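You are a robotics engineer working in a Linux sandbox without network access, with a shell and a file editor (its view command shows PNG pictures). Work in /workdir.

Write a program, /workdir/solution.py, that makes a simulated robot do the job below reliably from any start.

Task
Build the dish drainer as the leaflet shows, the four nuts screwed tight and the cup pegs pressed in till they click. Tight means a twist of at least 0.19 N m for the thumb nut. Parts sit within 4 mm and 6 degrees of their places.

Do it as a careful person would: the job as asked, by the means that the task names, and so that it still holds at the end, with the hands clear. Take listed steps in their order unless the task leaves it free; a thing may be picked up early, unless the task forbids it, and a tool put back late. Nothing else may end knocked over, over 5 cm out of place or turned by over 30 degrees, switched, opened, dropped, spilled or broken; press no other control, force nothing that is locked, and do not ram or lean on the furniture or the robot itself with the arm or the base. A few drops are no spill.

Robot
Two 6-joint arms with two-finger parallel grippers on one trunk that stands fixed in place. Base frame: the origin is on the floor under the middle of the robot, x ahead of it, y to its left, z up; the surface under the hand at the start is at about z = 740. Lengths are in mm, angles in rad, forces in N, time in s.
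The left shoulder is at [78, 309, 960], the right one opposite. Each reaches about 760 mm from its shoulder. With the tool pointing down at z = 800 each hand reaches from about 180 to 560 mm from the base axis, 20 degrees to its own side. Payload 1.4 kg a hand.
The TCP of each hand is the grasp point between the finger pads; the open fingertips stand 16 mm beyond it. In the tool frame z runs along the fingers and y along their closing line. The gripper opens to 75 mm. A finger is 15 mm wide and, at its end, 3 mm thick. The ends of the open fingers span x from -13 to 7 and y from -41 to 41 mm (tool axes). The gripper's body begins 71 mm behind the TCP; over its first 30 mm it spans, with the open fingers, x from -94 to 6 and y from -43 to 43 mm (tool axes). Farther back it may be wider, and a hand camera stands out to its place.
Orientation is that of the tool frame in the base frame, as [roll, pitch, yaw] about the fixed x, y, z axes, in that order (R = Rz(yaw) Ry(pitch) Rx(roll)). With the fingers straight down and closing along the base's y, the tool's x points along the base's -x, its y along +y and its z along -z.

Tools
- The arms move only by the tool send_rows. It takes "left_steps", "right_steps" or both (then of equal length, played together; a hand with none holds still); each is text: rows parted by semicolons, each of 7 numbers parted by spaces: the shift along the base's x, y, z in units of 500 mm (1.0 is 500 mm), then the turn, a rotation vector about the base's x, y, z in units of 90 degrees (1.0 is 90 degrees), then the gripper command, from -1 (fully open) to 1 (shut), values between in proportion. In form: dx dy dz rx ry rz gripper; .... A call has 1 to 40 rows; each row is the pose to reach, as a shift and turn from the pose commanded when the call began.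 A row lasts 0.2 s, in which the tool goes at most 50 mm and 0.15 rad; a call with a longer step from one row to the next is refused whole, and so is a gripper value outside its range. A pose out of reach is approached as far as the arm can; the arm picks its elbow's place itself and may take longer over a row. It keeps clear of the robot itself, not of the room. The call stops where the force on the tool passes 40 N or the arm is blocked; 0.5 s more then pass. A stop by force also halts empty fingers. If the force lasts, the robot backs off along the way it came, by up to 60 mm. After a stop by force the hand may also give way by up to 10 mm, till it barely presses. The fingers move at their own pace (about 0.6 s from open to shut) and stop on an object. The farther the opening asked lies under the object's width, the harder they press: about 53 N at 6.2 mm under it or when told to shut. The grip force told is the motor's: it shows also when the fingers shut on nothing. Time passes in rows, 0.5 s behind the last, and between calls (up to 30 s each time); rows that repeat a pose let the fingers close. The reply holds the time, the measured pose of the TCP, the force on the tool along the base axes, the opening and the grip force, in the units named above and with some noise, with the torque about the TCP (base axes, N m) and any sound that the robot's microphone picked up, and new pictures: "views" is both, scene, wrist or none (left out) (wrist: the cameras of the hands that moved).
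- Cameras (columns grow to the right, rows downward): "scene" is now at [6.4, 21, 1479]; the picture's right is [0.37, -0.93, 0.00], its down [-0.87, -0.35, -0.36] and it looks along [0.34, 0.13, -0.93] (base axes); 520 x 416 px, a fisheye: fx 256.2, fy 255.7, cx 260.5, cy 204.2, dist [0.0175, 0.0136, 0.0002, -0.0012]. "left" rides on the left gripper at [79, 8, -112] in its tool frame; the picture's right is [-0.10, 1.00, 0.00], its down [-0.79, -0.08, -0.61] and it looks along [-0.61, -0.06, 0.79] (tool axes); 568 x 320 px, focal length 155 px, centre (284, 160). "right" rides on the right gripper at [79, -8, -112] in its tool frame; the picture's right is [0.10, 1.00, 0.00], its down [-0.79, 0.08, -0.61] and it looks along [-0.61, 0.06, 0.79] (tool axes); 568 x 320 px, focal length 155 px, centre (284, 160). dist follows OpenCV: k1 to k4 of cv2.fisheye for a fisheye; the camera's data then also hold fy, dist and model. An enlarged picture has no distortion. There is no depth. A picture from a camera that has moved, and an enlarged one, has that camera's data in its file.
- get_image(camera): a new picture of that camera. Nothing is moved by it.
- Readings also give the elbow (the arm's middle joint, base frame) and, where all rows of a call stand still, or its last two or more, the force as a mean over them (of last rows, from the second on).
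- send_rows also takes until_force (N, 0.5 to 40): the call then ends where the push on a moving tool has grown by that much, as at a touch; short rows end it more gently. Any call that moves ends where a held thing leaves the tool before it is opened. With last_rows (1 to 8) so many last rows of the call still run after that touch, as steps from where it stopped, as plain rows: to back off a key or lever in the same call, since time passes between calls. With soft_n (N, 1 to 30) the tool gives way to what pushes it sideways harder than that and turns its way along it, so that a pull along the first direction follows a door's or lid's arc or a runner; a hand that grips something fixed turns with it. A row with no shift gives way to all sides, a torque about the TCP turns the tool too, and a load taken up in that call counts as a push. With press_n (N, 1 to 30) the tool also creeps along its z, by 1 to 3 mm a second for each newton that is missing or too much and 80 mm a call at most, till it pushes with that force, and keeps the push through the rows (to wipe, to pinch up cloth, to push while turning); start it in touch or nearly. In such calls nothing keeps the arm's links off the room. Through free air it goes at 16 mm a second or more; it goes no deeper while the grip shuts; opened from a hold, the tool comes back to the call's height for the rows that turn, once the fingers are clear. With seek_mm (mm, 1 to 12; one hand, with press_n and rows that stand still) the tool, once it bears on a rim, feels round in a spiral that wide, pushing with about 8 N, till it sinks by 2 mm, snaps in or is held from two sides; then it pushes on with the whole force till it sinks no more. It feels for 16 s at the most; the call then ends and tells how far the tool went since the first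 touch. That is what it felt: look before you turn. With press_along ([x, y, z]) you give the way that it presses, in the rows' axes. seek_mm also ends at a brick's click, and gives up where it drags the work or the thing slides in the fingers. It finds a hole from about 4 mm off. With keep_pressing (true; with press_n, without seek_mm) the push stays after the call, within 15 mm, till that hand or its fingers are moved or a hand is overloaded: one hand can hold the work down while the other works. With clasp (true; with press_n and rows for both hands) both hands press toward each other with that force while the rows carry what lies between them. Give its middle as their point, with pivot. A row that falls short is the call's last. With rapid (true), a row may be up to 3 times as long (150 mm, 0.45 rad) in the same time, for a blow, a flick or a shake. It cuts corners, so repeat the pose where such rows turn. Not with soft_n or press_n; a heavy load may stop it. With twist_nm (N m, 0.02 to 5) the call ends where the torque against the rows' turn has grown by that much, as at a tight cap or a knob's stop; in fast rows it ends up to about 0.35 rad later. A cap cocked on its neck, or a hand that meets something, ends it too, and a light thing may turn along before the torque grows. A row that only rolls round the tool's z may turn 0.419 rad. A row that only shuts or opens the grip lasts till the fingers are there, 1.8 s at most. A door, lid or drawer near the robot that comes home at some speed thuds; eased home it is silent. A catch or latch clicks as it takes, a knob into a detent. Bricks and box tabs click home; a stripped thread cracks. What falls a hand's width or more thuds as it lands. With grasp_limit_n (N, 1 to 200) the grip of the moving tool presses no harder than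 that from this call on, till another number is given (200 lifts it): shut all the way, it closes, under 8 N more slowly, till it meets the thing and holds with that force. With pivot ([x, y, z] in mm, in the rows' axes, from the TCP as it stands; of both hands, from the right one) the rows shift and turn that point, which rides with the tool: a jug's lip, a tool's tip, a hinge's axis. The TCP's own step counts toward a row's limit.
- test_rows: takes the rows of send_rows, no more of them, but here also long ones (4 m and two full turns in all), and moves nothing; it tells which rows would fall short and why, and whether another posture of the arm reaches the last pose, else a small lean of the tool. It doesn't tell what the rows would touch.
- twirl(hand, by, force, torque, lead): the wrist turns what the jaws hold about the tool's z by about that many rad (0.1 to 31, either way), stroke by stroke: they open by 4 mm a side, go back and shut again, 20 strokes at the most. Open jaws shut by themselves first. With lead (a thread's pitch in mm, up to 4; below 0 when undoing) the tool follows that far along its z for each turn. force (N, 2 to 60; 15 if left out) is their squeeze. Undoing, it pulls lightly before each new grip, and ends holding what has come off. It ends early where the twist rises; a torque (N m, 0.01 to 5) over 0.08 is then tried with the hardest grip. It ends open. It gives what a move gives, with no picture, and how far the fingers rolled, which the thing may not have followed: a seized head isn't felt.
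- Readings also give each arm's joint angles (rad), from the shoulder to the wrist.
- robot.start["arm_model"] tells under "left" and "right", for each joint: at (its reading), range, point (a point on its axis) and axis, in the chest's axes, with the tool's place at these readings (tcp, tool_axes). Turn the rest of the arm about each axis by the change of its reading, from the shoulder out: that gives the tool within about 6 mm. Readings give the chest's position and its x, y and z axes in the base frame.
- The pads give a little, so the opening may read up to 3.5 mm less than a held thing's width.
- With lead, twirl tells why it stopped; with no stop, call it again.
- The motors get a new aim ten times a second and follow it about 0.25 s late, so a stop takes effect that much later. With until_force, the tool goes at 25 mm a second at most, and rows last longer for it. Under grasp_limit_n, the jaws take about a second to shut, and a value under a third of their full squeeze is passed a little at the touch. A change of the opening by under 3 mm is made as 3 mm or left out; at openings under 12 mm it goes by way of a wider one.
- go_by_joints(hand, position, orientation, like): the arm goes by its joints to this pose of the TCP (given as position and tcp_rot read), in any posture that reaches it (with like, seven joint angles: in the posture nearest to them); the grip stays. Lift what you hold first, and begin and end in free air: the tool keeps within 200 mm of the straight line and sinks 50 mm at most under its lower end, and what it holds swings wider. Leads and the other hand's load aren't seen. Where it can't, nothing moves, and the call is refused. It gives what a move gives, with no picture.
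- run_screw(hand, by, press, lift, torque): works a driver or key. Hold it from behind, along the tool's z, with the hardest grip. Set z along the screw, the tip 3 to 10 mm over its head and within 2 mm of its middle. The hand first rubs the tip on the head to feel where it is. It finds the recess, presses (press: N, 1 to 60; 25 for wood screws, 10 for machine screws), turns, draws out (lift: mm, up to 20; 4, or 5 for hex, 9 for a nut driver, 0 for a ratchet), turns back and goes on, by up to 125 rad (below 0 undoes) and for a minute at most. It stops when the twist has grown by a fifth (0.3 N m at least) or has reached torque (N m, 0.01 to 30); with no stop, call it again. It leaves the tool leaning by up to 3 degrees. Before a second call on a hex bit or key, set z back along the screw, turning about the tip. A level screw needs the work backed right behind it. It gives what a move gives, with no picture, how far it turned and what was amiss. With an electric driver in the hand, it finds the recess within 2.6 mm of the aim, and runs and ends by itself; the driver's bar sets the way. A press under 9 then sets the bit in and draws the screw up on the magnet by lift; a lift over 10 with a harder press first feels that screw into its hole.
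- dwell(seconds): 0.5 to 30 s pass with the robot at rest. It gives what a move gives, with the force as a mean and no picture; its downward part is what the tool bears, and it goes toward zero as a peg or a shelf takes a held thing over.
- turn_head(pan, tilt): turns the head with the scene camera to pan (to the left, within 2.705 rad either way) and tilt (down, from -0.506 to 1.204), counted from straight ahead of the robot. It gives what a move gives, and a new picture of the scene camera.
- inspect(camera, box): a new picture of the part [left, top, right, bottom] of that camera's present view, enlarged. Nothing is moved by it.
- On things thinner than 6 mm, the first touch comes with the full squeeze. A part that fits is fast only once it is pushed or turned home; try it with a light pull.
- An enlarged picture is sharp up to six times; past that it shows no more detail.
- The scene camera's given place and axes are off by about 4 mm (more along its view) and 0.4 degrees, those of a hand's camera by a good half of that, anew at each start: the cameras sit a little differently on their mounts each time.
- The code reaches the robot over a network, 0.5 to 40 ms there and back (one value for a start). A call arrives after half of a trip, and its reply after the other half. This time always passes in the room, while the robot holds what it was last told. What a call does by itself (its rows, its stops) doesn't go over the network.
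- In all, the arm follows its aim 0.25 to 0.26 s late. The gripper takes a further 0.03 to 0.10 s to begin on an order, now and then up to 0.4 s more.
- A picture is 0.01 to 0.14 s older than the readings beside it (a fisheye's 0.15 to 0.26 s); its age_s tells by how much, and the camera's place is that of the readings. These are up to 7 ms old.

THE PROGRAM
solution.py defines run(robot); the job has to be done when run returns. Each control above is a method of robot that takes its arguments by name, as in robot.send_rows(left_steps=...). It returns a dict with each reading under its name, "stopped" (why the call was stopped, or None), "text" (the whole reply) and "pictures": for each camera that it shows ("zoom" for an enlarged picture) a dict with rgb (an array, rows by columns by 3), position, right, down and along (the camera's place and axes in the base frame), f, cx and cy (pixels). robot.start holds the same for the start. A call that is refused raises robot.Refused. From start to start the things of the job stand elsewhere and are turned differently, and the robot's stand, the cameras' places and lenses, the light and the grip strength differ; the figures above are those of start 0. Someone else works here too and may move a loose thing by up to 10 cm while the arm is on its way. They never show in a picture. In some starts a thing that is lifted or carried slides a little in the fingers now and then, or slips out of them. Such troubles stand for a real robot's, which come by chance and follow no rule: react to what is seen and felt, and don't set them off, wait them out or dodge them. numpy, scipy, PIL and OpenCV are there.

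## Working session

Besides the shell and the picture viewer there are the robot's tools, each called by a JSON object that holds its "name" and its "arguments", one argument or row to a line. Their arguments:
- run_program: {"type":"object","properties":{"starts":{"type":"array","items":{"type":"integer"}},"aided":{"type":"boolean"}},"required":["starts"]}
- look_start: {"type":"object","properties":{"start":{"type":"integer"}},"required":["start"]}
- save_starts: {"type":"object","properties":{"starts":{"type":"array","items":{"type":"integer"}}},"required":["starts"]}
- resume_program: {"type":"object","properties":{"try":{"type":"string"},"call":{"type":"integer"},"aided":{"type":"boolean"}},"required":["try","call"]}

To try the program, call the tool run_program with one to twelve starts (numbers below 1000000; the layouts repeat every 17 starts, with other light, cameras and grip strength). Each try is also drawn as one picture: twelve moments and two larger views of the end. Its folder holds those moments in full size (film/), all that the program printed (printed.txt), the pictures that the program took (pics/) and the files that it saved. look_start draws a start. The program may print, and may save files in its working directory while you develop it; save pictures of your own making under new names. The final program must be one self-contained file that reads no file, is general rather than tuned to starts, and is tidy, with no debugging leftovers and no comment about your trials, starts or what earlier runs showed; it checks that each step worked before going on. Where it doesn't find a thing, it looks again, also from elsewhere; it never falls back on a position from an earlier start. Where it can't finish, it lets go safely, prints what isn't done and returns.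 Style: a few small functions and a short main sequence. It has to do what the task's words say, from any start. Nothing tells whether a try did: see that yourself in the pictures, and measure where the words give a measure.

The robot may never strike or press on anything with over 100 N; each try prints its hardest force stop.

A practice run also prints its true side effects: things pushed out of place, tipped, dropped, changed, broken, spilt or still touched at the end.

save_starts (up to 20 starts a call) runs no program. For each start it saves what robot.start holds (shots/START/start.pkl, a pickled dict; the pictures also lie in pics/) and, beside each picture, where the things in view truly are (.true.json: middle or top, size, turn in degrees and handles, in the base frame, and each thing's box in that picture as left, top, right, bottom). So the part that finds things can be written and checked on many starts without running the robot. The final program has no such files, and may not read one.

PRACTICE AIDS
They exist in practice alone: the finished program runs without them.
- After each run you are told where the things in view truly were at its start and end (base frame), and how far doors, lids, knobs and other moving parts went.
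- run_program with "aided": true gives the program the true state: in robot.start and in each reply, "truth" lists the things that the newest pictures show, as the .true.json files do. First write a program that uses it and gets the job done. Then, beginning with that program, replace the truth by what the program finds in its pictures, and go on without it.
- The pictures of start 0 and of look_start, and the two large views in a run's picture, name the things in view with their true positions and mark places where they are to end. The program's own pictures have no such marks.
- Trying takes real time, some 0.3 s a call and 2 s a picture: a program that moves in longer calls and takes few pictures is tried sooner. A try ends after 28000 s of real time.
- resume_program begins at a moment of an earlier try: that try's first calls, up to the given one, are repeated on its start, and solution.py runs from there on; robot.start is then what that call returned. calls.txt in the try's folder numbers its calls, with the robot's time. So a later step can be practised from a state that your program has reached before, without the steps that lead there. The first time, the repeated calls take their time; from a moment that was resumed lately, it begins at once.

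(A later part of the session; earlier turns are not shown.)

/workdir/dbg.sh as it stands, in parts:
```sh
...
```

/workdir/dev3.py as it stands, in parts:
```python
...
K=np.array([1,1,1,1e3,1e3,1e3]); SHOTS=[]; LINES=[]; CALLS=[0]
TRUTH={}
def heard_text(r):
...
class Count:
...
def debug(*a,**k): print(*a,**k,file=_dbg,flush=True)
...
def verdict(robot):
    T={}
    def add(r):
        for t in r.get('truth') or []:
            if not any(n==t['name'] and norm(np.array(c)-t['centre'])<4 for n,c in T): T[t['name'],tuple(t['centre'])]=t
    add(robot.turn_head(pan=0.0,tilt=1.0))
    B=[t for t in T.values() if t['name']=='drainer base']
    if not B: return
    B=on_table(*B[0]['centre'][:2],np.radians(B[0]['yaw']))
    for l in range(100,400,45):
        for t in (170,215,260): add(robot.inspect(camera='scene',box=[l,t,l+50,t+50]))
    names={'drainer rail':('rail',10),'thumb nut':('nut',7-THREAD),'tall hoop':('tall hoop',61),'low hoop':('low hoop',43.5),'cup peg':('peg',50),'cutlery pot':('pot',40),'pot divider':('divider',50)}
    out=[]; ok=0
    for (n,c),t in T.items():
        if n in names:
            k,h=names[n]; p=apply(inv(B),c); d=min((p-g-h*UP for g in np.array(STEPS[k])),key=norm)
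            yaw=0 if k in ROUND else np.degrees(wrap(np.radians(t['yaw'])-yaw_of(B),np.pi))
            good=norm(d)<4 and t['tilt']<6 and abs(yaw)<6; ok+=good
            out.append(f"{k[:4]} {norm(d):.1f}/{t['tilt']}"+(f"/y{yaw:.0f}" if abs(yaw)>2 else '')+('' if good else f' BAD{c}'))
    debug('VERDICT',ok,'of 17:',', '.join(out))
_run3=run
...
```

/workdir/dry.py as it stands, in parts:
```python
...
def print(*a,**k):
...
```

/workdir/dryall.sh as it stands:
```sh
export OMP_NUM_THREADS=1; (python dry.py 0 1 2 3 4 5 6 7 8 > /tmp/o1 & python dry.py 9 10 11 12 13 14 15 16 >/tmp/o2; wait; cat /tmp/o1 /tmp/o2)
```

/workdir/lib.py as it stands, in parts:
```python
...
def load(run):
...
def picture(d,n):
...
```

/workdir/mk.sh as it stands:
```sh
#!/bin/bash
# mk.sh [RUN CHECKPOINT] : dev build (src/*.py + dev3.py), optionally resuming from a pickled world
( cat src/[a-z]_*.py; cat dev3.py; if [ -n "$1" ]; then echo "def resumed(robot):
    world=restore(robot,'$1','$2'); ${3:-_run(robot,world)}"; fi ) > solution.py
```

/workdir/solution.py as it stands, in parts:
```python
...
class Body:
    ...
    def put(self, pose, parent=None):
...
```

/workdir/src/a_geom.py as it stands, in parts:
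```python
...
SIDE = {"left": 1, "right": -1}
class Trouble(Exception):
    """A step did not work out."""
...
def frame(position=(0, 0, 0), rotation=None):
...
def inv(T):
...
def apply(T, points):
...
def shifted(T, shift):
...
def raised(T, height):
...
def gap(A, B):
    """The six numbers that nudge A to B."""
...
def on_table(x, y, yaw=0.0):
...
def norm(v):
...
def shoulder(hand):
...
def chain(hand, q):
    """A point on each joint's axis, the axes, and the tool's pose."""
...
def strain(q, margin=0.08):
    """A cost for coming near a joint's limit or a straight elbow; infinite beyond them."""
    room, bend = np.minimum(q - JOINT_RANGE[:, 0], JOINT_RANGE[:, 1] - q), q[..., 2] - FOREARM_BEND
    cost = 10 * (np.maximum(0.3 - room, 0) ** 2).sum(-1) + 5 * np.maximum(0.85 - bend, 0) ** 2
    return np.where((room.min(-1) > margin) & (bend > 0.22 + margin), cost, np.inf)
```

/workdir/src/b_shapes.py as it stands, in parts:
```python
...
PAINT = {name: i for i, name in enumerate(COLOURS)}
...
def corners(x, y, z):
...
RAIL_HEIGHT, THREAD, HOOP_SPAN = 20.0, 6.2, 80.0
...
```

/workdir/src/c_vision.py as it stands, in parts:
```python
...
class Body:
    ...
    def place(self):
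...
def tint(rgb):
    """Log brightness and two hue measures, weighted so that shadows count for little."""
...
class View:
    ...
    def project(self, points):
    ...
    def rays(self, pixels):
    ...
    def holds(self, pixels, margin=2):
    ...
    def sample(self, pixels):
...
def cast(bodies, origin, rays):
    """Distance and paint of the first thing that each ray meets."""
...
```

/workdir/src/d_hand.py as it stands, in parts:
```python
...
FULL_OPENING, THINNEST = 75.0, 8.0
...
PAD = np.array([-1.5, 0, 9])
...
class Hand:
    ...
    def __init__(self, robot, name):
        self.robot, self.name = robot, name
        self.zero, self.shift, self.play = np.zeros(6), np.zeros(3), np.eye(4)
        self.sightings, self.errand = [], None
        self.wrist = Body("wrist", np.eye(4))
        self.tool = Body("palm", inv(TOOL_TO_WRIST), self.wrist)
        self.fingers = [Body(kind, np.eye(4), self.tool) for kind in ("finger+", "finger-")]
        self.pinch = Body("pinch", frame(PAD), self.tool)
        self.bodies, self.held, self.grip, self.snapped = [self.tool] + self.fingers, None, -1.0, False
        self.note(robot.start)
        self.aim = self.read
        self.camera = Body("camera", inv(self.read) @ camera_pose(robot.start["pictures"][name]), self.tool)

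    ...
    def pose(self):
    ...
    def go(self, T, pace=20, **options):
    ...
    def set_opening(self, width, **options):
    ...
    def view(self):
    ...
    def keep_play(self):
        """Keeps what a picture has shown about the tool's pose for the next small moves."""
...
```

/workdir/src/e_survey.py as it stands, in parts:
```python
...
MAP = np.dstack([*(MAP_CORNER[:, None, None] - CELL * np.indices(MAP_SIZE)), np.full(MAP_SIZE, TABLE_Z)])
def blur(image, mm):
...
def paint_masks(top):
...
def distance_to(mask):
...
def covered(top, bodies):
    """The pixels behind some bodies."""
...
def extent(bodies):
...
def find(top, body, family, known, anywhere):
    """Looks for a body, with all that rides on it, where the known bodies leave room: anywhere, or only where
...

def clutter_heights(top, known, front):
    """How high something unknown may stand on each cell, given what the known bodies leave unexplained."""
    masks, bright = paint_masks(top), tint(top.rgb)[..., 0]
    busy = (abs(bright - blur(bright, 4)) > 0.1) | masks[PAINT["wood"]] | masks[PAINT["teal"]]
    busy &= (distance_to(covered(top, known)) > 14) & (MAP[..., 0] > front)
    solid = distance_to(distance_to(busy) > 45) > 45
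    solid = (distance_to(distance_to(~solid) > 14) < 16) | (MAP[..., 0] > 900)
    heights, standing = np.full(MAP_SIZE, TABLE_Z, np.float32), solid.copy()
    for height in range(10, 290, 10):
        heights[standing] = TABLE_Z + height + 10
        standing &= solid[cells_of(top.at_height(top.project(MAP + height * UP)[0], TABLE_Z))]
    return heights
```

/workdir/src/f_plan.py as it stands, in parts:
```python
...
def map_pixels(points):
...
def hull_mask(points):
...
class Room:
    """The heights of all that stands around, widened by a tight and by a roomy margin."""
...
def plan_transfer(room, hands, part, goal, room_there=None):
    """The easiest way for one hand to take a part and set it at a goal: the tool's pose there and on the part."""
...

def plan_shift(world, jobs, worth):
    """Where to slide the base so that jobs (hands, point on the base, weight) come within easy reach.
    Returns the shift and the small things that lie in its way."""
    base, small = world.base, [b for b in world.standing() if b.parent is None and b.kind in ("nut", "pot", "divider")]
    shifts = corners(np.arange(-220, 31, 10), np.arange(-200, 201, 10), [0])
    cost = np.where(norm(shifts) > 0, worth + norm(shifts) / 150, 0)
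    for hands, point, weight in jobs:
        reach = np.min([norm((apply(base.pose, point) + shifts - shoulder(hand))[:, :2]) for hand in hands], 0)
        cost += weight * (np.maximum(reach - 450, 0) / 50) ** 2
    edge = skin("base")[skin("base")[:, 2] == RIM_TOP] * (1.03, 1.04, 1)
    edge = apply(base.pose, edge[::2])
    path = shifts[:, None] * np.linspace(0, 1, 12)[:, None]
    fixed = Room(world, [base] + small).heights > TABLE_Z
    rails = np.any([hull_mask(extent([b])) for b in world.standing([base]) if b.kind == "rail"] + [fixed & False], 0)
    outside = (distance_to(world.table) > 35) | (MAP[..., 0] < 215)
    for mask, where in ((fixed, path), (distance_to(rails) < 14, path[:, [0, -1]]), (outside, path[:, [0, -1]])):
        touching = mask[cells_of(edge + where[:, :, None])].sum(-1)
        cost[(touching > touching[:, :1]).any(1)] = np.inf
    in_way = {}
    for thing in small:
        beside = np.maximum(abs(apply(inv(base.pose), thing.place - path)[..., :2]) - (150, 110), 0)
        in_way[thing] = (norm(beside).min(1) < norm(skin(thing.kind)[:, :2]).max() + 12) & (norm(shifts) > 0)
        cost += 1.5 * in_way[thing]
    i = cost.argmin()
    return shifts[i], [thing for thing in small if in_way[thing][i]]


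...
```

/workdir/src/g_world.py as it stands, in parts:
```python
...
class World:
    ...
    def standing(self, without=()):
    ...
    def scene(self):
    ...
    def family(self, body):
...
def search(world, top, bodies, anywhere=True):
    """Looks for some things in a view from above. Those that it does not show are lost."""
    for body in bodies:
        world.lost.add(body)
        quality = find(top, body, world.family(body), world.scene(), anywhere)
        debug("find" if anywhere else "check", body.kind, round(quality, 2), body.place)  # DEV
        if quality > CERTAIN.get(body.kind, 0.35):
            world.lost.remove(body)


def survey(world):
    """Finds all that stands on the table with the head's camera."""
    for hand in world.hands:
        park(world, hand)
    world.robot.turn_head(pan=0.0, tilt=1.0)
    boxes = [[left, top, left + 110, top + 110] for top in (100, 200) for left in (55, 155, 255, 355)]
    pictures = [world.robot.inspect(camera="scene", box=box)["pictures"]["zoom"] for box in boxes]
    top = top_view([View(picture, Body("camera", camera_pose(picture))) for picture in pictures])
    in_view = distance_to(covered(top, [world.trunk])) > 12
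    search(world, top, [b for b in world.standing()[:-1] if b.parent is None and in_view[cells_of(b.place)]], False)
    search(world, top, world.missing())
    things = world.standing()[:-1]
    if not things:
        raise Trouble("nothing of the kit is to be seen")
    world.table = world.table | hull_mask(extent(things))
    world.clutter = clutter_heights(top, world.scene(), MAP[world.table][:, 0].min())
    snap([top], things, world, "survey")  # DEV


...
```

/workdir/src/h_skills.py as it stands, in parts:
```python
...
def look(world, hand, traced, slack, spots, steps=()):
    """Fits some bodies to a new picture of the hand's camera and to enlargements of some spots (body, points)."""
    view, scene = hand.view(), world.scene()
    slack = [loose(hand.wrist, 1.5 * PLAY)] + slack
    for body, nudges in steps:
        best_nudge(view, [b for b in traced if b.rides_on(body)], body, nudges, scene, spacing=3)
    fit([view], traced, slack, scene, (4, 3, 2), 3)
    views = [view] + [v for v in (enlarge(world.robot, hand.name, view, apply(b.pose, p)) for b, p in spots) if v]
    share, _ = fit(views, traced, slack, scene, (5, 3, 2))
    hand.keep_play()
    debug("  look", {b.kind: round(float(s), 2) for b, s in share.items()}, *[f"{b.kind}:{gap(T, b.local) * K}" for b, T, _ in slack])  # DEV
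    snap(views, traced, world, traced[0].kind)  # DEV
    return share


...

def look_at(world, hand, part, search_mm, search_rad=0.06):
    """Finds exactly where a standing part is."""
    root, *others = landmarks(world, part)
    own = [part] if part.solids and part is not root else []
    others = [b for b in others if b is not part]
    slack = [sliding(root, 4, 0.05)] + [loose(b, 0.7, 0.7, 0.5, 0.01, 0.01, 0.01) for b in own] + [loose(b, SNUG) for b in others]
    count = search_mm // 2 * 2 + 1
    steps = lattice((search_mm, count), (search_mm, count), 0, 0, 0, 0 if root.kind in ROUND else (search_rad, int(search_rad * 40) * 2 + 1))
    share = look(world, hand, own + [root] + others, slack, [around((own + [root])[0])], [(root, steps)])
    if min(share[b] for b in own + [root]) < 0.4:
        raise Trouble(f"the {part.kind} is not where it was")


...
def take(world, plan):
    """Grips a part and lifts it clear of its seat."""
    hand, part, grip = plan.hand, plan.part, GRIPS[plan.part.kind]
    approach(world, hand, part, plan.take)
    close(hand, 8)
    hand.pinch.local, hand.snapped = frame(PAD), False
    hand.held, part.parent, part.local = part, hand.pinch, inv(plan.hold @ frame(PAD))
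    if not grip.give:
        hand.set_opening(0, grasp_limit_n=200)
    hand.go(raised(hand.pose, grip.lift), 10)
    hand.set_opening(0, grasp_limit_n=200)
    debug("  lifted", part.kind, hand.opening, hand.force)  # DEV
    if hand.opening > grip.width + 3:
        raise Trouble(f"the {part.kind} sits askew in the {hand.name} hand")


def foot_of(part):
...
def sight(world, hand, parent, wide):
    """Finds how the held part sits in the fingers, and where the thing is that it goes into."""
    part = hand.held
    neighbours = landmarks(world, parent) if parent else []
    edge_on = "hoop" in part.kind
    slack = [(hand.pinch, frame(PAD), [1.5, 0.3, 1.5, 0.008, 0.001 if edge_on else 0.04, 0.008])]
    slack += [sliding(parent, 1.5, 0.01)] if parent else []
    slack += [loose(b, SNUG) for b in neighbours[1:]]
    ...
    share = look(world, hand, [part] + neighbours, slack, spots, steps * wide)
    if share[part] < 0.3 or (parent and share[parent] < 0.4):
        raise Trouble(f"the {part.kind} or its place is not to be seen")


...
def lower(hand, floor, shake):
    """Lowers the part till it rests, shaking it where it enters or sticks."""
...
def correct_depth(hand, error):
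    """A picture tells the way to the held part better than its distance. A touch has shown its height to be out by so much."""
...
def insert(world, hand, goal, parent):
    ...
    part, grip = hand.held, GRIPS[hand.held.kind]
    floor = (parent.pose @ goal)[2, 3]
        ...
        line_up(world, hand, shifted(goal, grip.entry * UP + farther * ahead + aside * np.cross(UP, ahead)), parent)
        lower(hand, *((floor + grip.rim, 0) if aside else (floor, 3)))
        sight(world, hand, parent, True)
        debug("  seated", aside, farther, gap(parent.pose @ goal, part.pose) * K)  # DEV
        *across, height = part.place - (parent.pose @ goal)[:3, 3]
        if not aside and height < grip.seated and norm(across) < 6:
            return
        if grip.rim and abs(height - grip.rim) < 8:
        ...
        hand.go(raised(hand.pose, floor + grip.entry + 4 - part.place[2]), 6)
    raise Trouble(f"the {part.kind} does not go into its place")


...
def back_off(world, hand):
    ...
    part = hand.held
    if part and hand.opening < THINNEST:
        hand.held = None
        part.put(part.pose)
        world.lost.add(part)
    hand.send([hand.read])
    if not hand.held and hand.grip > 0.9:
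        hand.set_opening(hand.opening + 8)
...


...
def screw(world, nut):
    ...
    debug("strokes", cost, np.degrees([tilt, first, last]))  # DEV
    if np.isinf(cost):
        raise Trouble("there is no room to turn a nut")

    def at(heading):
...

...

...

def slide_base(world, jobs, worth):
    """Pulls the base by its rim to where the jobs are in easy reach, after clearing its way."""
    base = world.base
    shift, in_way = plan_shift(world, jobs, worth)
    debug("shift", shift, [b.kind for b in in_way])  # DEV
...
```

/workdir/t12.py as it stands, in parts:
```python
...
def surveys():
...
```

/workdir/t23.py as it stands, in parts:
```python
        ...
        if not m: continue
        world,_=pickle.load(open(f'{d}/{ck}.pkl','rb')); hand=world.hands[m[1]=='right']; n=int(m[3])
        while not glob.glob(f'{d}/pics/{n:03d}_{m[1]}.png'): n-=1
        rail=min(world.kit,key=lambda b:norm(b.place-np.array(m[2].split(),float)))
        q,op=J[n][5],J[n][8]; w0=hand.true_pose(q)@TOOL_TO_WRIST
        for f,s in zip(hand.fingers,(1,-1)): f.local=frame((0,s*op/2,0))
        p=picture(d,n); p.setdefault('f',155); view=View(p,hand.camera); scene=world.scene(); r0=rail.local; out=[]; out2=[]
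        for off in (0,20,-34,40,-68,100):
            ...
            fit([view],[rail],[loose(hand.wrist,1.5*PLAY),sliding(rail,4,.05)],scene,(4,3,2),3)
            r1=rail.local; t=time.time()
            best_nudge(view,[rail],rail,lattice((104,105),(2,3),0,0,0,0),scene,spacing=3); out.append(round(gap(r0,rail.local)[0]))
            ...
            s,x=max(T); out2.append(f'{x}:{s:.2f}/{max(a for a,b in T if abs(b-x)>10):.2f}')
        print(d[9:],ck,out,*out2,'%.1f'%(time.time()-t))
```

```bash
cd /workdir && cat > /tmp/p.py <<'E'
s=open('t23.py').read()
s=s.replace("n=int(m[3])\n        while not glob.glob(f'{d}/pics/{n:03d}_{m[1]}.png'): n-=1\n","n=int(m[3])-1\n")
s=s.replace("p=picture(d,n);","C=(chain(hand.name,q)[2]@hand.camera.local)[:3,3]; k=min(glob.glob(f'{d}/pics/*_{m[1]}.json'),key=lambda f:norm(json.load(open(f))['position']-C)); p=picture(d,int(k.split('/')[-1].split('_')[0]));")
open('t23.py','w').write(s)
E
python /tmp/p.py; python t23.py
```

```text
start0 rail2 [-1, -1, -35, -1, -69, 64] -1:0.94/0.92 -2:0.93/0.86 -69:0.92/0.92 -2:0.93/0.86 -103:0.92/0.92 -2:0.86/0.77 0.3
start0 rail1 [-2, -2, -36, -2, -69, 100] -2:0.98/0.93 -2:0.97/0.92 -2:0.98/0.92 -2:0.97/0.92 -3:0.96/0.91 -2:0.97/0.91 0.2
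start1 rail2 [2, 2, 3, 3, 3, 6] 2:0.96/0.95 2:0.96/0.95 2:0.96/0.92 37:0.94/0.93 3:0.94/0.88 106:0.91/0.90 0.2
start1 rail1 [-4, 30, -4, 30, -6, 98] -4:0.95/0.92 30:0.98/0.92 -5:0.96/0.92 30:0.98/0.92 -6:0.92/0.91 31:0.94/0.91 0.3
start13 rail2 [5, 5, -28, 39, -62, 106] 5:0.93/0.93 5:0.93/0.93 5:0.96/0.94 39:0.93/0.92 -29:0.94/0.91 5:0.97/0.88 0.2
start13 rail1 [6, 6, -28, 6, -61, 108] 6:0.91/0.87 6:0.91/0.87 6:0.90/0.89 74:0.89/0.87 -28:0.91/0.90 6:0.92/0.87 0.2
start15 rail2 [-85, -52, -87, -13, -86, 54] -87:0.82/0.59 -87:0.80/0.59 -86:0.76/0.58 -85:0.72/0.57 -86:0.82/0.61 -19:0.60/0.59 0.2
start15 rail1 [6, 6, -28, 6, -61, 108] 6:0.88/0.87 6:0.88/0.87 6:0.88/0.87 7:0.87/0.86 5:0.89/0.88 6:0.90/0.89 0.2
start2 rail2 [7, 7, -26, 8, -58, 110] 7:0.99/0.94 7:0.99/0.94 8:0.98/0.94 8:0.97/0.94 42:0.91/0.89 8:0.95/0.92 0.2
start2 rail1 [10, 9, -24, 44, -57, 110] -23:0.87/0.86 11:0.89/0.86 -24:0.85/0.83 43:0.86/0.85 -24:0.86/0.83 78:0.86/0.85 0.2
start3 rail2 [5, 5, 5, 5, -61, 107] 5:0.98/0.92 5:0.98/0.92 5:0.97/0.88 6:0.95/0.93 5:0.96/0.89 6:0.95/0.91 0.2
start3 rail1 [5, 5, -29, 6, -62, 108] 5:0.98/0.96 5:0.98/0.96 5:0.99/0.98 6:0.97/0.95 -29:0.99/0.96 6:0.96/0.91 0.2
start4 rail2 [5, 6, -28, 38, -62, 107] 4:0.71/0.69 6:0.68/0.67 5:0.70/0.68 -27:0.66/0.65 -29:0.68/0.66 107:0.67/0.62 0.2
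start4 rail1 [6, 6, -28, 40, -61, 108] 6:0.86/0.84 6:0.86/0.84 6:0.85/0.84 74:0.84/0.84 -28:0.84/0.82 108:0.88/0.84 0.2
start5 rail2 [1, 1, 2, 1, -32, 104] 1:0.99/0.96 1:1.00/0.94 1:0.99/0.95 1:1.00/0.95 2:0.96/0.91 2:0.99/0.94 0.2
start5 rail1 [4, 4, 5, 38, 4, 106] 4:0.97/0.94 4:0.97/0.94 5:0.98/0.94 4:0.96/0.94 5:0.98/0.92 4:0.97/0.93 0.2
start6 rail2 [4, 4, -30, 4, -63, 104] 4:0.93/0.92 4:0.93/0.92 3:0.92/0.89 37:0.91/0.91 2:0.93/0.89 104:0.89/0.87 0.2
start6 rail1 [2, 3, -32, 36, -64, 104] 2:0.97/0.95 3:0.98/0.96 2:0.97/0.93 2:0.95/0.95 2:0.95/0.92 2:0.96/0.91 0.2
start7 rail2 [6, 7, -28, 6, -60, 108] 6:0.83/0.80 7:0.84/0.80 6:0.84/0.80 7:0.81/0.79 -28:0.82/0.82 141:0.83/0.82 0.2
start7 rail1 [4, 5, -29, 4, -62, 6] 4:0.94/0.92 5:0.95/0.92 5:0.96/0.91 5:0.93/0.92 4:0.95/0.92 4:0.95/0.88 0.2
start9 rail2 [10, 10, -24, 11, -58, 111] 43:0.95/0.95 43:0.95/0.95 9:0.95/0.94 43:0.94/0.92 9:0.93/0.93 9:0.95/0.89 0.2
start9 rail1 [10, 11, -22, 12, -56, 112] 44:0.95/0.95 11:0.97/0.96 -22:0.95/0.95 12:0.94/0.94 10:0.92/0.92 11:0.95/0.91 0.2
```

```bash
cd /workdir && cat >> src/c_vision.py <<'E'
def lengthwise(view, rail, scene):
    """How far along its length a rail lies from where it is believed to be. Its holes are too alike to tell."""
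    x, shifts = np.arange(-250, 251, 4), np.arange(-108, 109, 4)
    pixels, depth = view.project(apply(rail.pose, corners(x, (-6, 6), [RAIL_HEIGHT])))
    others = cast([body for body in scene if body is not rail], view.camera.place, view.rays(pixels))[1]
    shown = view.holds(pixels) & (depth > 20) & ~np.isin(others, (PAINT["robot"], PAINT["wood"]))
    warmth, x = tint(view.sample(pixels[None]))[0, shown, 1], np.repeat(x, 2)[shown]
    wood = warmth > np.percentile(np.r_[0, warmth], 80) - 0.45
    return shifts[((abs(x - shifts[:, None]) < 140) @ (wood - 0.5) - abs(shifts) / 20).argmax()]


E
cat > /tmp/p.py <<'E'
s=open('t23.py').read()
a=s.index("            r1=rail.local"); b=s.index("        print(d[9:]")
s=s[:a]+"            x=lengthwise(view,rail,scene); out.append((int(x),round(gap(r0,rail.local)[0]+x)))\n        t=time.time()\n"+s[b:]
open('t23.py','w').write(s)
E
python /tmp/p.py; python t23.py | tr -d "," ; cat > t24.py <<'E'
exec(open('lib.py').read())
world,_=pickle.load(open('runs/041_start8/rail.pkl','rb'))
pot=[b for b in world.kit if b.kind=='pot'][0]; room=Room(world,[pot])
print(pot.place,[ (b.kind,b.place[:2].round()) for b in world.standing() if b.parent is None])
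p=plan_transfer(room,world.hands,pot,pot.pose); print(p.cost)
h=room.heights; im=cv2.applyColorMap(np.clip((h-740)*2,0,255).astype(np.uint8),cv2.COLORMAP_JET); im[~world.table]//=2
cv2.imwrite('v/a.png',np.vstack([im,cv2.imread('runs/041_start8/s000.jpg')]))
E
python t24.py
```

```text
start0 rail2 [(4 3) (-32 -1) (36 1) (-32 -1) (68 -1) (-100 -4)] 0.0
start0 rail1 [(0 -2) (-24 8) (0 -36) (-24 8) (24 -45) (-92 8)] 0.0
start1 rail2 [(0 2) (0 2) (32 1) (-32 5) (68 5) (-96 10)] 0.0
start1 rail1 [(0 -4) (0 30) (28 -10) (0 30) (60 -12) (-48 48)] 0.0
start13 rail2 [(0 5) (0 5) (0 -28) (-4 35) (12 -50) (-72 34)] 0.0
start13 rail1 [(0 6) (0 6) (0 -28) (-8 32) (12 -49) (-76 32)] 0.0
start15 rail2 [(-60 -77) (-92 -76) (-24 -75) (-100 -77) (8 -78) (-108 -20)] 0.0
start15 rail1 [(0 6) (0 6) (0 -28) (-32 8) (12 -49) (-96 12)] 0.0
start2 rail2 [(0 7) (0 7) (36 10) (-32 10) (72 16) (-96 14)] 0.0
start2 rail1 [(8 18) (4 15) (40 16) (-24 20) (72 17) (-92 18)] 0.0
start3 rail2 [(0 5) (0 5) (36 7) (-32 7) (72 11) (-96 11)] 0.0
start3 rail1 [(4 9) (4 9) (0 -29) (-28 12) (16 -46) (-96 12)] 0.0
start4 rail2 [(0 5) (0 6) (0 -28) (0 40) (20 -42) (-64 43)] 0.0
start4 rail1 [(0 6) (0 6) (0 -28) (0 40) (20 -41) (-64 44)] 0.0
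start5 rail2 [(0 1) (0 1) (32 0) (-32 3) (68 4) (-100 4)] 0.0
start5 rail1 [(0 4) (0 4) (36 7) (-32 6) (68 6) (-100 6)] 0.0
start6 rail2 [(0 4) (0 4) (0 -30) (0 38) (24 -39) (-64 40)] 0.0
start6 rail1 [(0 2) (0 3) (0 -32) (0 36) (24 -40) (-64 40)] 0.0
start7 rail2 [(0 6) (0 7) (0 -28) (-32 8) (16 -44) (-100 8)] 0.0
start7 rail1 [(0 4) (0 5) (0 -29) (-36 2) (20 -42) (-100 6)] 0.0
start9 rail2 [(0 10) (0 10) (0 -24) (0 43) (20 -38) (-64 47)] 0.0
start9 rail1 [(0 10) (0 11) (0 -22) (-4 40) (20 -36) (-68 44)] 0.0
[297.3   -1.03 740.  ] [('base', array([492.,  95.])), ('hoop holder', array([ 478., -143.])), ('peg holder', array([541., 442.])), ('rail', array([455., 299.])), ('rail', array([447., 352.])), ('divider', array([ 423., -296.])), ('pot', array([297.,  -1.])), ('nut', array([ 333., -248.])), ('nut', array([ 296., -126.])), ('nut', array([268., 286.])), ('nut', array([287., 157.])), ('trunk', array([0., 0.]))]
0.0
```

View /workdir/v/a.png

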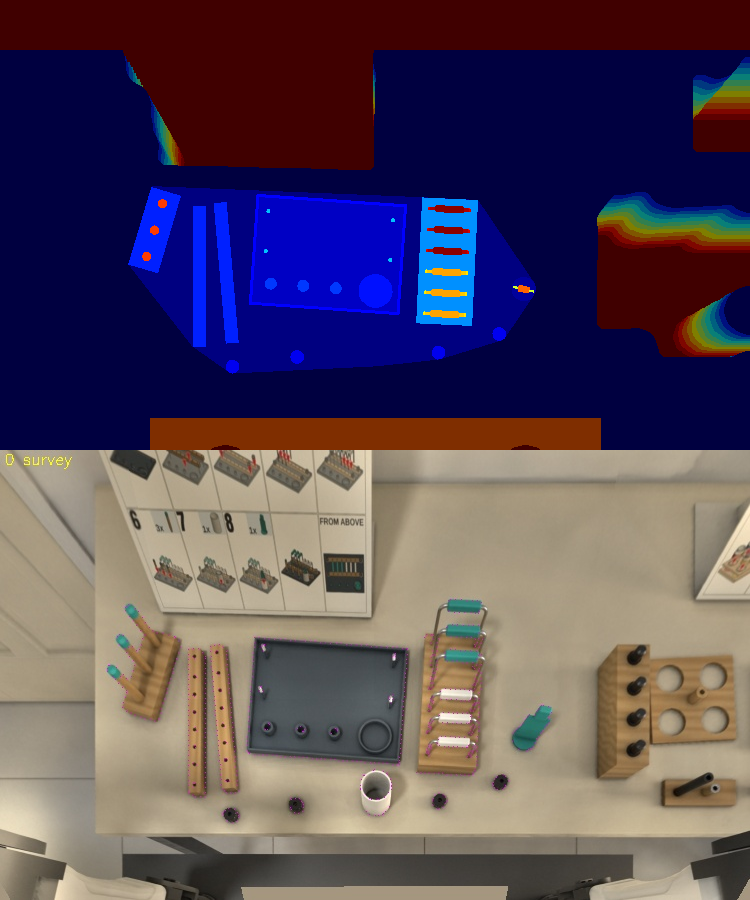

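```bash
cd /workdir && python sh.py 041_start4 $(bash dbg.sh 041_start4 | grep -A1 "plan rail" | grep -o " s[0-9]*c" | tr -d "sc ")
```

```text
(no output)
```

View /workdir/v/a.png

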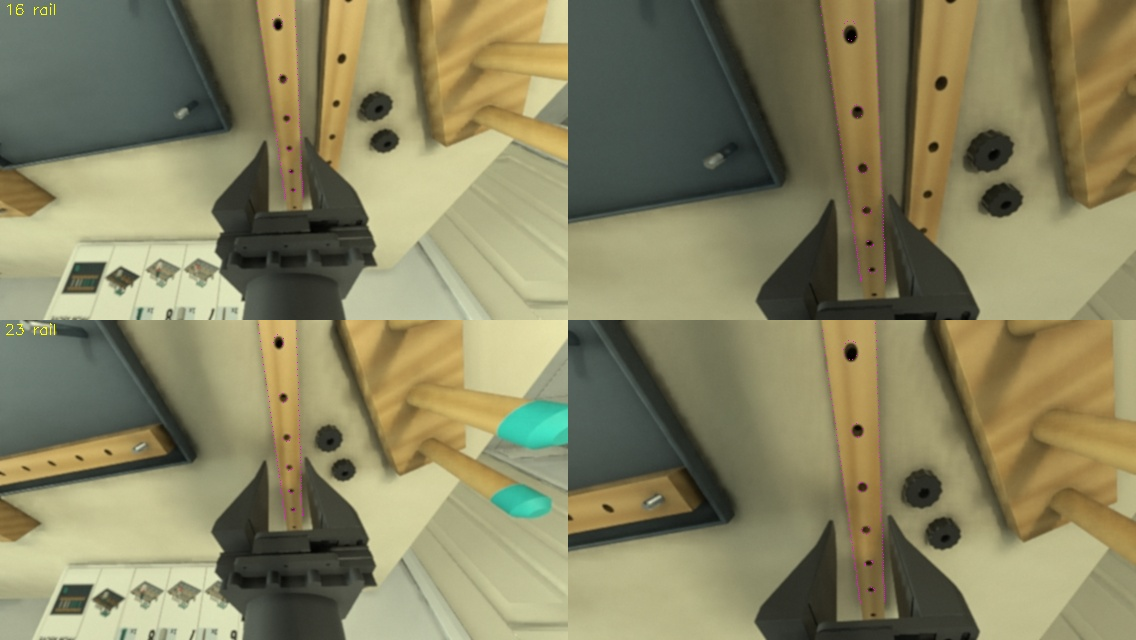

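```bash
cd /workdir && cp -r src bak_041 && cat > /tmp/p.py <<'E'
def sub(f,a,b):
    s=open('src/'+f).read(); assert s.count(a)==1,(f,a,s.count(a)); open('src/'+f,'w').write(s.replace(a,b))
sub('a_geom.py',"+ 5 * np.maximum(0.85 - bend, 0) ** 2\n","+ 5 * np.maximum(0.85 - bend, 0) ** 2\n    cost += 30 * np.maximum(0.55 - bend, 0) ** 2\n")
sub('d_hand.py',"self.sightings, self.errand = [], None","self.sightings, self.errand, self.origin = [], None, None")
# table
sub('e_survey.py','''def clutter_heights(top, known, front):
    """How high something unknown may stand on each cell, given what the known bodies leave unexplained."""
    masks, bright = paint_masks(top), tint(top.rgb)[..., 0]
    busy = (abs(bright - blur(bright, 4)) > 0.1) | masks[PAINT["wood"]] | masks[PAINT["teal"]]
    busy &= (distance_to(covered(top, known)) > 14) & (MAP[..., 0] > front)
''','''def unexplained(top, known):
    """The pixels that show neither bare table nor a known body."""
    masks, bright = paint_masks(top), tint(top.rgb)[..., 0]
    busy = (abs(bright - blur(bright, 4)) > 0.1) | masks[PAINT["wood"]] | masks[PAINT["teal"]]
    return busy & (distance_to(covered(top, known)) > 14)


def clutter_heights(top, busy):
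    """How high something unknown may stand on each cell."""
''')
sub('g_world.py','''    world.table = world.table | hull_mask(extent(things))
    world.clutter = clutter_heights(top, world.scene(), MAP[world.table][:, 0].min())
''','''    points, busy = extent(things), unexplained(top, world.scene())
    box = hull_mask(corners(*zip(points.min(0), points.max(0))))
    world.table |= hull_mask(points) | (box & (distance_to(busy) > 10) & paint_masks(top)[PAINT["table"]])
    world.clutter = clutter_heights(top, busy & (MAP[..., 0] > MAP[world.table][:, 0].min()))
''')
sub('g_world.py','''        world.lost.add(body)
        quality = find(top, body, world.family(body), world.scene(), anywhere)
''','''        world.lost.add(body)
        before = body.local
        quality = find(top, body, world.family(body), world.scene(), anywhere)
        if not anywhere and norm(gap(before, body.local) * (1, 1, 1, 100, 100, 100)) < 14:
            body.local = before
''')
sub('h_skills.py','''    hand.keep_play()
    debug("  look"''','''    hand.keep_play()
    if traced[0].kind == "rail" and abs(shift := lengthwise(views[-1], traced[0], scene)) > 20:
        traced[0].local, share[traced[0]] = traced[0].local @ frame((shift, 0, 0)), 0
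    debug("  look"''')
sub('h_skills.py','''    if min(share[b] for b in own + [root]) < 0.4:
        raise Trouble(f"the {part.kind} is not where it was")
''','''    if max(share[b] for b in [root] + others) < 0.4:
        world.lost |= {root} - {world.base}
        raise Trouble(f"the {root.kind} is not where it was")
    if own and share[part] < 0.4:
        lose(world, part)
        raise Trouble(f"the {part.kind} is not where it was")
''')
sub('h_skills.py','''def look_at(''','''def lose(world, part):
    part.put(part.pose)
    world.lost.add(part)
    world.untight = [nut for nut in world.untight if nut is not part]


def look_at(''')
sub('h_skills.py','''    hand.pinch.local, hand.snapped = frame(PAD), False
    hand.held, part.parent, part.local = part, hand.pinch, inv(plan.hold @ frame(PAD))
    if not grip.give:
        hand.set_opening(0, grasp_limit_n=200)
    hand.go(raised(hand.pose, grip.lift), 10)
''','''    hand.pinch.local, hand.snapped, hand.origin = frame(PAD), False, (part.local, part.parent)
    hand.held, part.parent, part.local = part, hand.pinch, inv(plan.hold @ frame(PAD))
    axis = part.pose[:3, 2]
    hand.set_opening(0, grasp_limit_n=200 if axis[2] > 0.995 else 14)
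    hand.go(shifted(hand.pose, axis * grip.lift / axis[2]), 10)
''')
sub('h_skills.py',"(parent and share[parent] < 0.4)","(parent and share[parent] < 0.25)")
sub('h_skills.py','''        lower(hand, *((floor + grip.rim, 0) if aside else (floor, 3)))
''','''        correct_depth(hand, 0)
        lower(hand, *((floor + grip.rim, 0) if aside else (floor, 3)))
''')
sub('h_skills.py','''        if not aside and height < grip.seated and norm(across) < 6:
''','''        if not aside and height < grip.seated and norm(across) < 6 and np.ptp(apply(part.pose, foot_of(part) * (1, 1, 0))[:, 2]) < 6:
''')
sub('h_skills.py','''    if part and hand.opening < THINNEST:
        hand.held = None
        part.put(part.pose)
        world.lost.add(part)
''','''    if part and hand.opening < THINNEST:
        hand.held, place = None, part.place
        part.local, part.parent = hand.origin
        if norm((part.place - place)[:2]) > 15:
            lose(world, part)
''')
sub('h_skills.py','''        if np.isinf(cost):
            raise Trouble(f"the {thing.kind} cannot be moved out of the base's way")
''','''        if np.isinf(cost):
            return slide_base(world, jobs, worth, [*stay, thing])
''')
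sub('h_skills.py',"def slide_base(world, jobs, worth):","def slide_base(world, jobs, worth, stay=()):")
sub('h_skills.py',"plan_shift(world, jobs, worth)","plan_shift(world, jobs, worth, stay)")
sub('f_plan.py',"def plan_shift(world, jobs, worth):","def plan_shift(world, jobs, worth, stay):")
sub('f_plan.py',"cost += 1.5 * in_way[thing]","cost[in_way[thing]] += np.inf if thing in stay else 1.5")
E
python /tmp/p.py && cat >> dev3.py <<'E'
NAMES={'rail':('drainer rail',10),'nut':('thumb nut',7),'tall hoop':('tall hoop',61),'low hoop':('low hoop',43.5),'peg':('cup peg',50),'pot':('cutlery pot',40),'divider':('pot divider',50),'base':('drainer base',0),'hoop holder':('hoop holder',17),'peg holder':('peg holder',10)}
_look=look
def look(world,hand,traced,slack,spots,steps=()):
    SEEN.clear(); share=_look(world,hand,traced,slack,spots,steps); part=traced[0]
    n,h=NAMES[part.kind]; c=apply(part.pose,(0,0,h)); P=[t for t in SEEN if t['name']==n]; B=[t for t in SEEN if t['name']=='drainer base']
    if P:
        t=min(P,key=lambda t:norm(c-t['centre'])); rel=''
        if B and world.base in traced and part is not world.base:
            e=apply(inv(world.base.pose),c)-apply(inv(on_table(*B[0]['centre'][:2],np.radians(B[0]['yaw']))),t['centre']); rel=f' rel {e}'
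        debug('  TRUE',part.kind,'held' if hand.held else 'stand',c-t['centre'],'tilt',t['tilt'],rel)
    return share
E
sed -i 's/^TRUTH={}/TRUTH={}; SEEN=[]/; s/^            if r.get(.stopped.) and/            SEEN.extend(r.get("truth") or [] if r.get("pictures") else [])\n&/' dev3.py && python - <<'E'
s=open('/workdir/dev3.py').read()
s=s.replace("debug('VERDICT',ok,'of 17:',', '.join(out))","debug('VERDICT',ok,'of 17:',', '.join(o for o in out if 'BAD' not in o or ok>12))")
open('/workdir/dev3.py','w').write(s)
E
./mk.sh && python -c "exec(open('solution.py').read())" && cat dry.py | head -70
```

```text
import sys,time,traceback
exec(open('lib.py').read())
D=pickle.load(open('v/surveys.pkl','rb')); START=load('021')[0][2]; K=np.ones(6); OUT=[]
V='-v' in sys.argv
def debug(*a,**k):
    if V and a and not str(a[0]).startswith(' '): print(*a)
    if a and a[0]=='SETBACK': OUT.append(f'{a[1]} {a[2]}')
    if a and a[0]=='plan': OUT.append(f'{(a[3] or "X")[0]}{a[2]:.1f}')
    if a and a[0]=='relay': OUT.append(f'R{a[1]:.1f}')
    if a and a[0]=='shift': OUT.append('|'+(f'S{a[1][:2]}{len(a[2])}' if a[1].any() else ''))
    if a and a[0]=='strokes': OUT.append(f'({a[2][0]:.0f},{a[2][1]-a[2][2]:.0f})')
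def snap(*a): pass
_p=print
def print(*a,**k):
    if a[0] not in ('Setback:',): _p(*a,**k)
def checkpoint(*a): pass
class Fake:
    Refused=KeyError
    start=START
def send(self,aims,**o):
    A=[self.aim]+list(aims)
    for a,b in zip(A,A[1:]): assert norm(gap(a,b)[:3])<50 and norm(gap(a,b)[3:])<.15,gap(a,b)
    self.aim=T=aims[-1]; n=self.name; q=joints_for(n,T); assert np.isfinite(q).all()
    w=(1-self.grip)*37.5
    if w<1: w=GRIPS[self.held.kind].width-1 if self.held else 25
    Fake.rows+=len(aims)
    return self.note({n+'_position':T[:3,3],n+'_tcp_rot':Rotation.from_matrix(T[:3,:3]).as_euler('xyz'),n+'_opening':w,n+'_contact_force':[0,0,0],n+'_torque':[0,0,1],n+'_joint angles':np.insert(q,2,0),'stopped':'twist' if 'twist_nm' in o else None,'text':'heard: snap'})
Hand.send=send
def look(world,hand,traced,*a): return {b:1 for b in traced}
def survey(world):
    for h in world.hands: park(world,h)
    if world.table.any(): raise SystemError('again')
    for b,T in zip(world.kit,D[L][0]): b.local=T
    world.lost=set(); world.clutter=D[L][1]; world.table=hull_mask(extent(world.kit))
CALLS=[0]
def calibrate_camera(*a): pass
def calibrate_arm(world,hand):
    hand.sightings=[0]*7
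    for p in viewpoints(world,hand,world.base.place,7,(160,220)): travel(world,hand,p)
def lower(hand,floor,*a):
    hand.go(raised(hand.pose,floor-hand.held.place[2])); return 0
for L in [int(a) for a in sys.argv[1:] if a!='-v'] or range(17):
    OUT.clear(); Fake.rows=0; t=time.time()
    try: run(Fake())
    except Exception as e: OUT.append('FAIL '+str(e)+' @'+'>'.join(f.name for f in traceback.extract_tb(e.__traceback__)[2:]))
    print(L,f'{time.time()-t:.0f}s {Fake.rows*.2:.0f}s',*OUT,flush=True)
```

```bash
cd /workdir && cat > sub.py <<'E'
def sub(f,a,b):
    s=open('/workdir/src/'+f).read(); assert s.count(a)==1,(f,a,s.count(a)); open('/workdir/src/'+f,'w').write(s.replace(a,b))
E
for d in runs/041_*; do grep -m2 "seated" $d/debug.txt; done | sed 's/.*\[//' | tr -s ' ' | tr '\n' ' '; bash dryall.sh 2>&1 | cut -c1-250
```

```text
-2.1 0.2 0.8 -5.8 9. -0.8] -0.8 -0.3 1.2 -4.7 8.6 -2.1]  0. 0.2 -0.6 1.8 5.8 -1.6] -0.5 0.2 0.1 1.8 9.7 -4.3] -2.7 0.2 0.9 -2.6 16.1 9. ] -0.7 0.3 1.1 0.9 17.3 -3.4]  -0.4 -0.5 6.7 7.2 -39.1 -0.9]  -0.9 -0.7 6.2 -2.2 -36.5 -5. ] -0.7 0.4 -1.6 -0.5 4.8 -0.6] -1. 0.1 0.3 6.7 5.2 -3.4] -0.9 -0.6 1.1 -0.5 11.8 -1.3] -0. -0.1 -0.3 -1.9 7.2 -1. ] -4.2 0.2 2.8 3.9 20.6 6.8] -1.6 0.1 2.6 5. 16.9 -6.4] -0.7 0. -0.2 -6.3 4.2 1.2] -0.2 0.1 0.8 -6.3 4.7 -5.6] -0.7 0.2 -0.2 4.4 7.6 -1.3] -0.3 0.3 0.4 -2.2 6. 0.2] -1.1 0. 0.4 6.1 6.9 0.3] -0.6 0.3 2.3 -1.1 6.2 -3.7] -1.7 -0.2 0.2 -1.1 8.4 9.4] -0.8 -0.1 0.3 4.3 10. -3.3] The drainer is built.
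0 10s 895s |S[-130.  -30.]2 l0.4 l0.1 | l0.0 (0,156) l0.0 (0,156) r0.8 (0,96) r1.6 (0,120) | r0.1 r0.0 r0.0 | r1.5 r0.0 r0.0 | l0.0 l0.0 l0.0 | r0.0 | r1.0
The drainer is built.
1 9s 888s |S[-130.    0.]2 l0.7 l0.1 | r0.0 (0,156) r0.0 (0,132) r0.0 (10,156) r1.8 (10,156) | r0.1 r0.1 r0.4 | r1.5 r0.0 r0.0 | l0.0 l0.0 l0.0 | r0.7 | r0.0
The drainer is built.
2 9s 865s |S[-140.  -50.]2 l0.7 l0.0 | r0.0 (0,84) l0.0 (10,156) l0.0 (0,156) r0.2 (0,120) | r1.4 r1.2 r1.7 | r1.8 r0.1 r0.1 | l0.0 l0.2 l0.7 | r0.0 | r0.0
The drainer is built.
3 9s 786s |S[-90.  20.]1 l0.7 l1.8 | r0.0 (0,156) r0.0 (0,156) r0.7 (28,84) r1.0 (42,84) | r1.9 r2.1 r3.2 | r1.6 r0.0 r0.1 | l1.0 l0.3 l0.0 | r0.0 | r0.3
The drainer is built.
4 10s 885s |S[-180.  -10.]3 l0.0 l0.0 | l0.0 (0,156) l0.0 (0,156) l0.0 (0,144) r1.0 (0,156) | r1.1 r0.7 r0.7 | r1.6 r0.1 r0.0 | l0.0 l0.0 l0.0 | r0.0 | r0.0
The drainer is built.
5 10s 852s |S[-110.  -30.]1 l0.3 l1.0 | l0.0 (10,156) l0.0 (0,156) l0.3 (0,132) l1.0 (10,84) | r1.6 r1.3 r1.2 | r2.4 r0.2 r0.1 | l0.0 l0.0 l0.1 | r0.0 | r0.0
The drainer is built.
6 11s 901s |S[-150.  -10.]3 l0.0 l0.0 | l0.0 (0,156) l0.0 (0,156) l0.0 (0,156) l0.2 (0,156) | r0.0 r0.0 r0.0 | r0.1 r0.0 r1.5 | l0.7 l0.3 l0.0 | r1.6 | r1.0
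The drainer is built.
7 10s 870s |S[-80. -10.]2 l0.5 l0.1 | l0.0 (10,156) l0.0 (0,156) r0.0 (0,96) r0.2 (0,120) | r0.3 r0.1 r0.1 | r1.5 r0.0 r0.0 | l0.0 l0.0 l0.0 | r0.0 | r0.0
The drainer is built.
8 10s 915s |S[-120.  -20.]2 l0.0 l0.0 | r0.0 (0,120) l0.0 (0,156) l0.0 (0,156) l0.0 (0,144) | l2.4 r1.6 r1.3 | r1.8 r0.1 r0.0 | l0.0 l0.2 l0.7 | r0.0 | r0.0
The drainer is built.
9 9s 832s |S[-30. -20.]0 l0.0 l0.0 | r0.0 (0,96) l0.0 (0,156) l0.2 (0,156) r1.7 (0,132) | r0.9 r0.4 r0.2 | r1.5 r0.0 r0.0 | l0.0 l0.0 l0.0 | r0.0 | r0.0
The drainer is built.
10 10s 882s |S[-140.  -10.]2 l0.4 l0.1 | l0.0 (10,156) r0.0 (0,144) l0.0 (0,156) r1.1 (0,132) | r0.7 r0.4 r0.7 | r1.6 r0.1 r0.0 | l0.0 l0.0 l0.0 | r3.2 | r0.0
The drainer is built.
11 10s 879s |S[-110.   10.]2 l0.1 l0.0 | r0.0 (0,156) r0.0 (0,156) l0.0 (0,156) r0.0 (0,156) | r0.7 r1.2 r2.4 | r1.5 r0.0 r0.0 | l0.0 l0.0 l0.0 | r1.1 | r0.0
The drainer is built.
12 10s 872s |S[-130.   10.]3 l0.3 l0.0 | l0.0 (0,156) r0.7 (0,156) r1.5 (0,132) r1.7 (0,132) | r0.3 r0.1 r0.3 | r1.5 r0.0 r0.0 | l0.0 l0.0 l0.3 | r0.0 | r0.0
The drainer is built.
13 9s 844s |S[-110.   10.]0 l0.0 l0.0 | l0.0 (0,156) r0.0 (0,156) r0.0 (0,156) r1.1 (0,156) |S[  0. -30.]0 r1.2 r0.7 r0.7 | r1.6 r0.0 r0.0 | l0.0 l0.0 l0.0 | r0.4 | r0.0
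14 6s 402s |S[-140.  -10.]3 l1.5 l0.4 | l0.0 (0,156) l1.5 (10,156) r6.0 the right hand finds no free way to [ 639. -249.  783.] ['<lambda>', 'build', 'add_part', 'carry', 'take', 'approach', 'travel', 'move', 'plan_route'] FAIL again @attempt><lambda
The drainer is built.
15 10s 892s |S[-90.  30.]2 l0.4 l0.1 | r0.0 (0,156) r0.0 (0,156) r0.8 (48,84) l0.8 (35,84) | r2.0 r1.4 r1.3 | r1.6 r0.0 r0.0 | l0.7 l0.0 l0.5 | r1.2 | r0.8
16 6s 406s |S[-110.   10.]2 l0.1 l0.0 | r0.0 (0,156) l0.0 (0,156) Xinf no hand can bring a nut to its place ['<lambda>', 'build', 'add_part'] FAIL again @attempt><lambda>>get_ready>survey
```

```bash
cd /workdir && python - <<'E'
exec(open('sub.py').read())
sub('h_skills.py',"[:, 2]) < 6:","[:, 2]) < 7.5:")
sub('h_skills.py','''    raise Trouble(f"the {part.kind} does not go into its place")''','''    if hand.origin[1] is None:
        hand.errand = hand.origin
    raise Trouble(f"the {part.kind} does not go into its place")''')
E
cat > t25.py <<'E'
exec(open('lib.py').read())
D=pickle.load(open('v/surveys.pkl','rb')); print(len(D[14]))
ims=[]
for L in (14,16):
    class F: start=load('021')[0][2]
    w=World(F())
    for b,T in zip(w.kit,D[L][0]): b.local=T
    w.lost=set(); w.clutter=D[L][1]
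    h=Room(w).heights; im=cv2.applyColorMap(np.clip((h-740)*2,0,255).astype(np.uint8),cv2.COLORMAP_JET)
    for s in SIDE: cv2.circle(im,tuple(map_pixels(shoulder(s)[None])[0].astype(int)),250,(255,255,255))
    ims.append(im[50:]); print(L,[(b.kind,*b.place[:2].round().astype(int).tolist()) for b in w.kit if b.parent is None])
cv2.imwrite('v/a.png',np.vstack(ims))
E
python t25.py; python dry.py -v 16 | tail -12 | cut -c1-200
```

```text
6
14 [('base', 578, -53), ('hoop holder', 477, -302), ('peg holder', 446, 310), ('rail', 505, 158), ('rail', 545, 215), ('divider', 774, -398), ('pot', 684, -295), ('nut', 736, 93), ('nut', 363, -5), ('nut', 409, 86), ('nut', 420, 29)]
16 [('base', 448, -43), ('hoop holder', 369, -316), ('peg holder', 407, 314), ('rail', 458, 216), ('rail', 383, 157), ('divider', 255, -105), ('pot', 251, -433), ('nut', 287, -215), ('nut', 545, -281), ('nut', 213, -310), ('nut', 241, 88)]
shift [-110.   10.    0.] ['divider', 'nut']
pull [np.float64(0.0), np.float64(0.0)] [  -9.08 -108.      0.  ] [  -9.08 -108.     -0.  ]
plan rail 0.09657591132406891 left [458.5  215.52 740.  ] [ 0.  78.   8.8]
plan rail 0.0 left [382.89 156.73 740.  ] [ 0.  -2.   8.8]
shift [0. 0. 0.] []
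plan nut 0.0 right [ 287.1  -214.93  740.  ] [-125.   -2.   35.]
strokes 1.1538461538461537 [  0.  66. -90.]
plan nut 0.0 left [480. 270. 740.] [-125.   78.   35.]
strokes 1.1538461538461537 [  0.  72. -84.]
plan nut inf None [ 544.97 -280.99  740.  ] [125.  78.  35.]
SETBACK no hand can bring a nut to its place ['<lambda>', 'build', 'add_part'] 0
16 6s 406s |S[-110.   10.]2 l0.1 l0.0 | r0.0 (0,156) l0.0 (0,156) Xinf no hand can bring a nut to its place ['<lambda>', 'build', 'add_part'] FAIL again @attempt><lambda>>get_ready>survey
```

View /workdir/v/a.png

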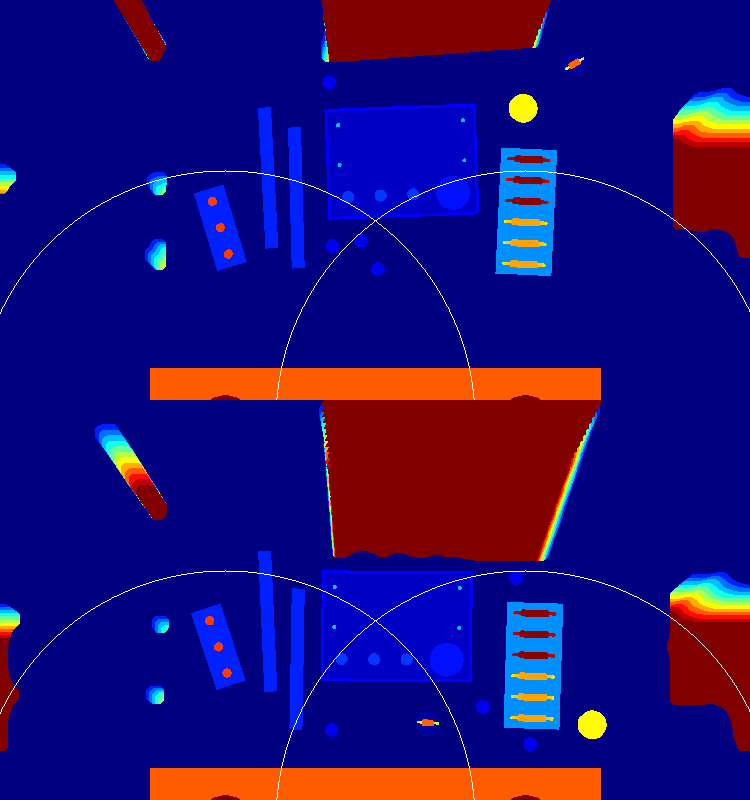

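```bash
cd /workdir && python - <<'E'
import json,glob
N=set()
for s in range(17):
  for f in glob.glob(f'shots/{s}/pics/*.true.json'):
    for t in json.load(open(f))['things']:
        if t['name'] not in N: N.add(t['name']); print(s,{k:v for k,v in t.items() if k!='box'}) if not any(k in t['name'] for k in ('hoop','peg','nut','drainer','pot')) else 0
E
ls v | head -30
```

```text
007_start0.pkl
007_start13.pkl
007_start9.pkl
P.pkl
a.png
b.png
c.png
err.pkl
f1.png
m.png
s0.png
s1.png
s10.png
s11.png
s12.png
s13.png
s14.png
s15.png
s16.png
s2.png
s3.png
s4.png
s5.png
s6.png
s7.png
s8.png
s9.png
state.pkl
surveys.pkl
```

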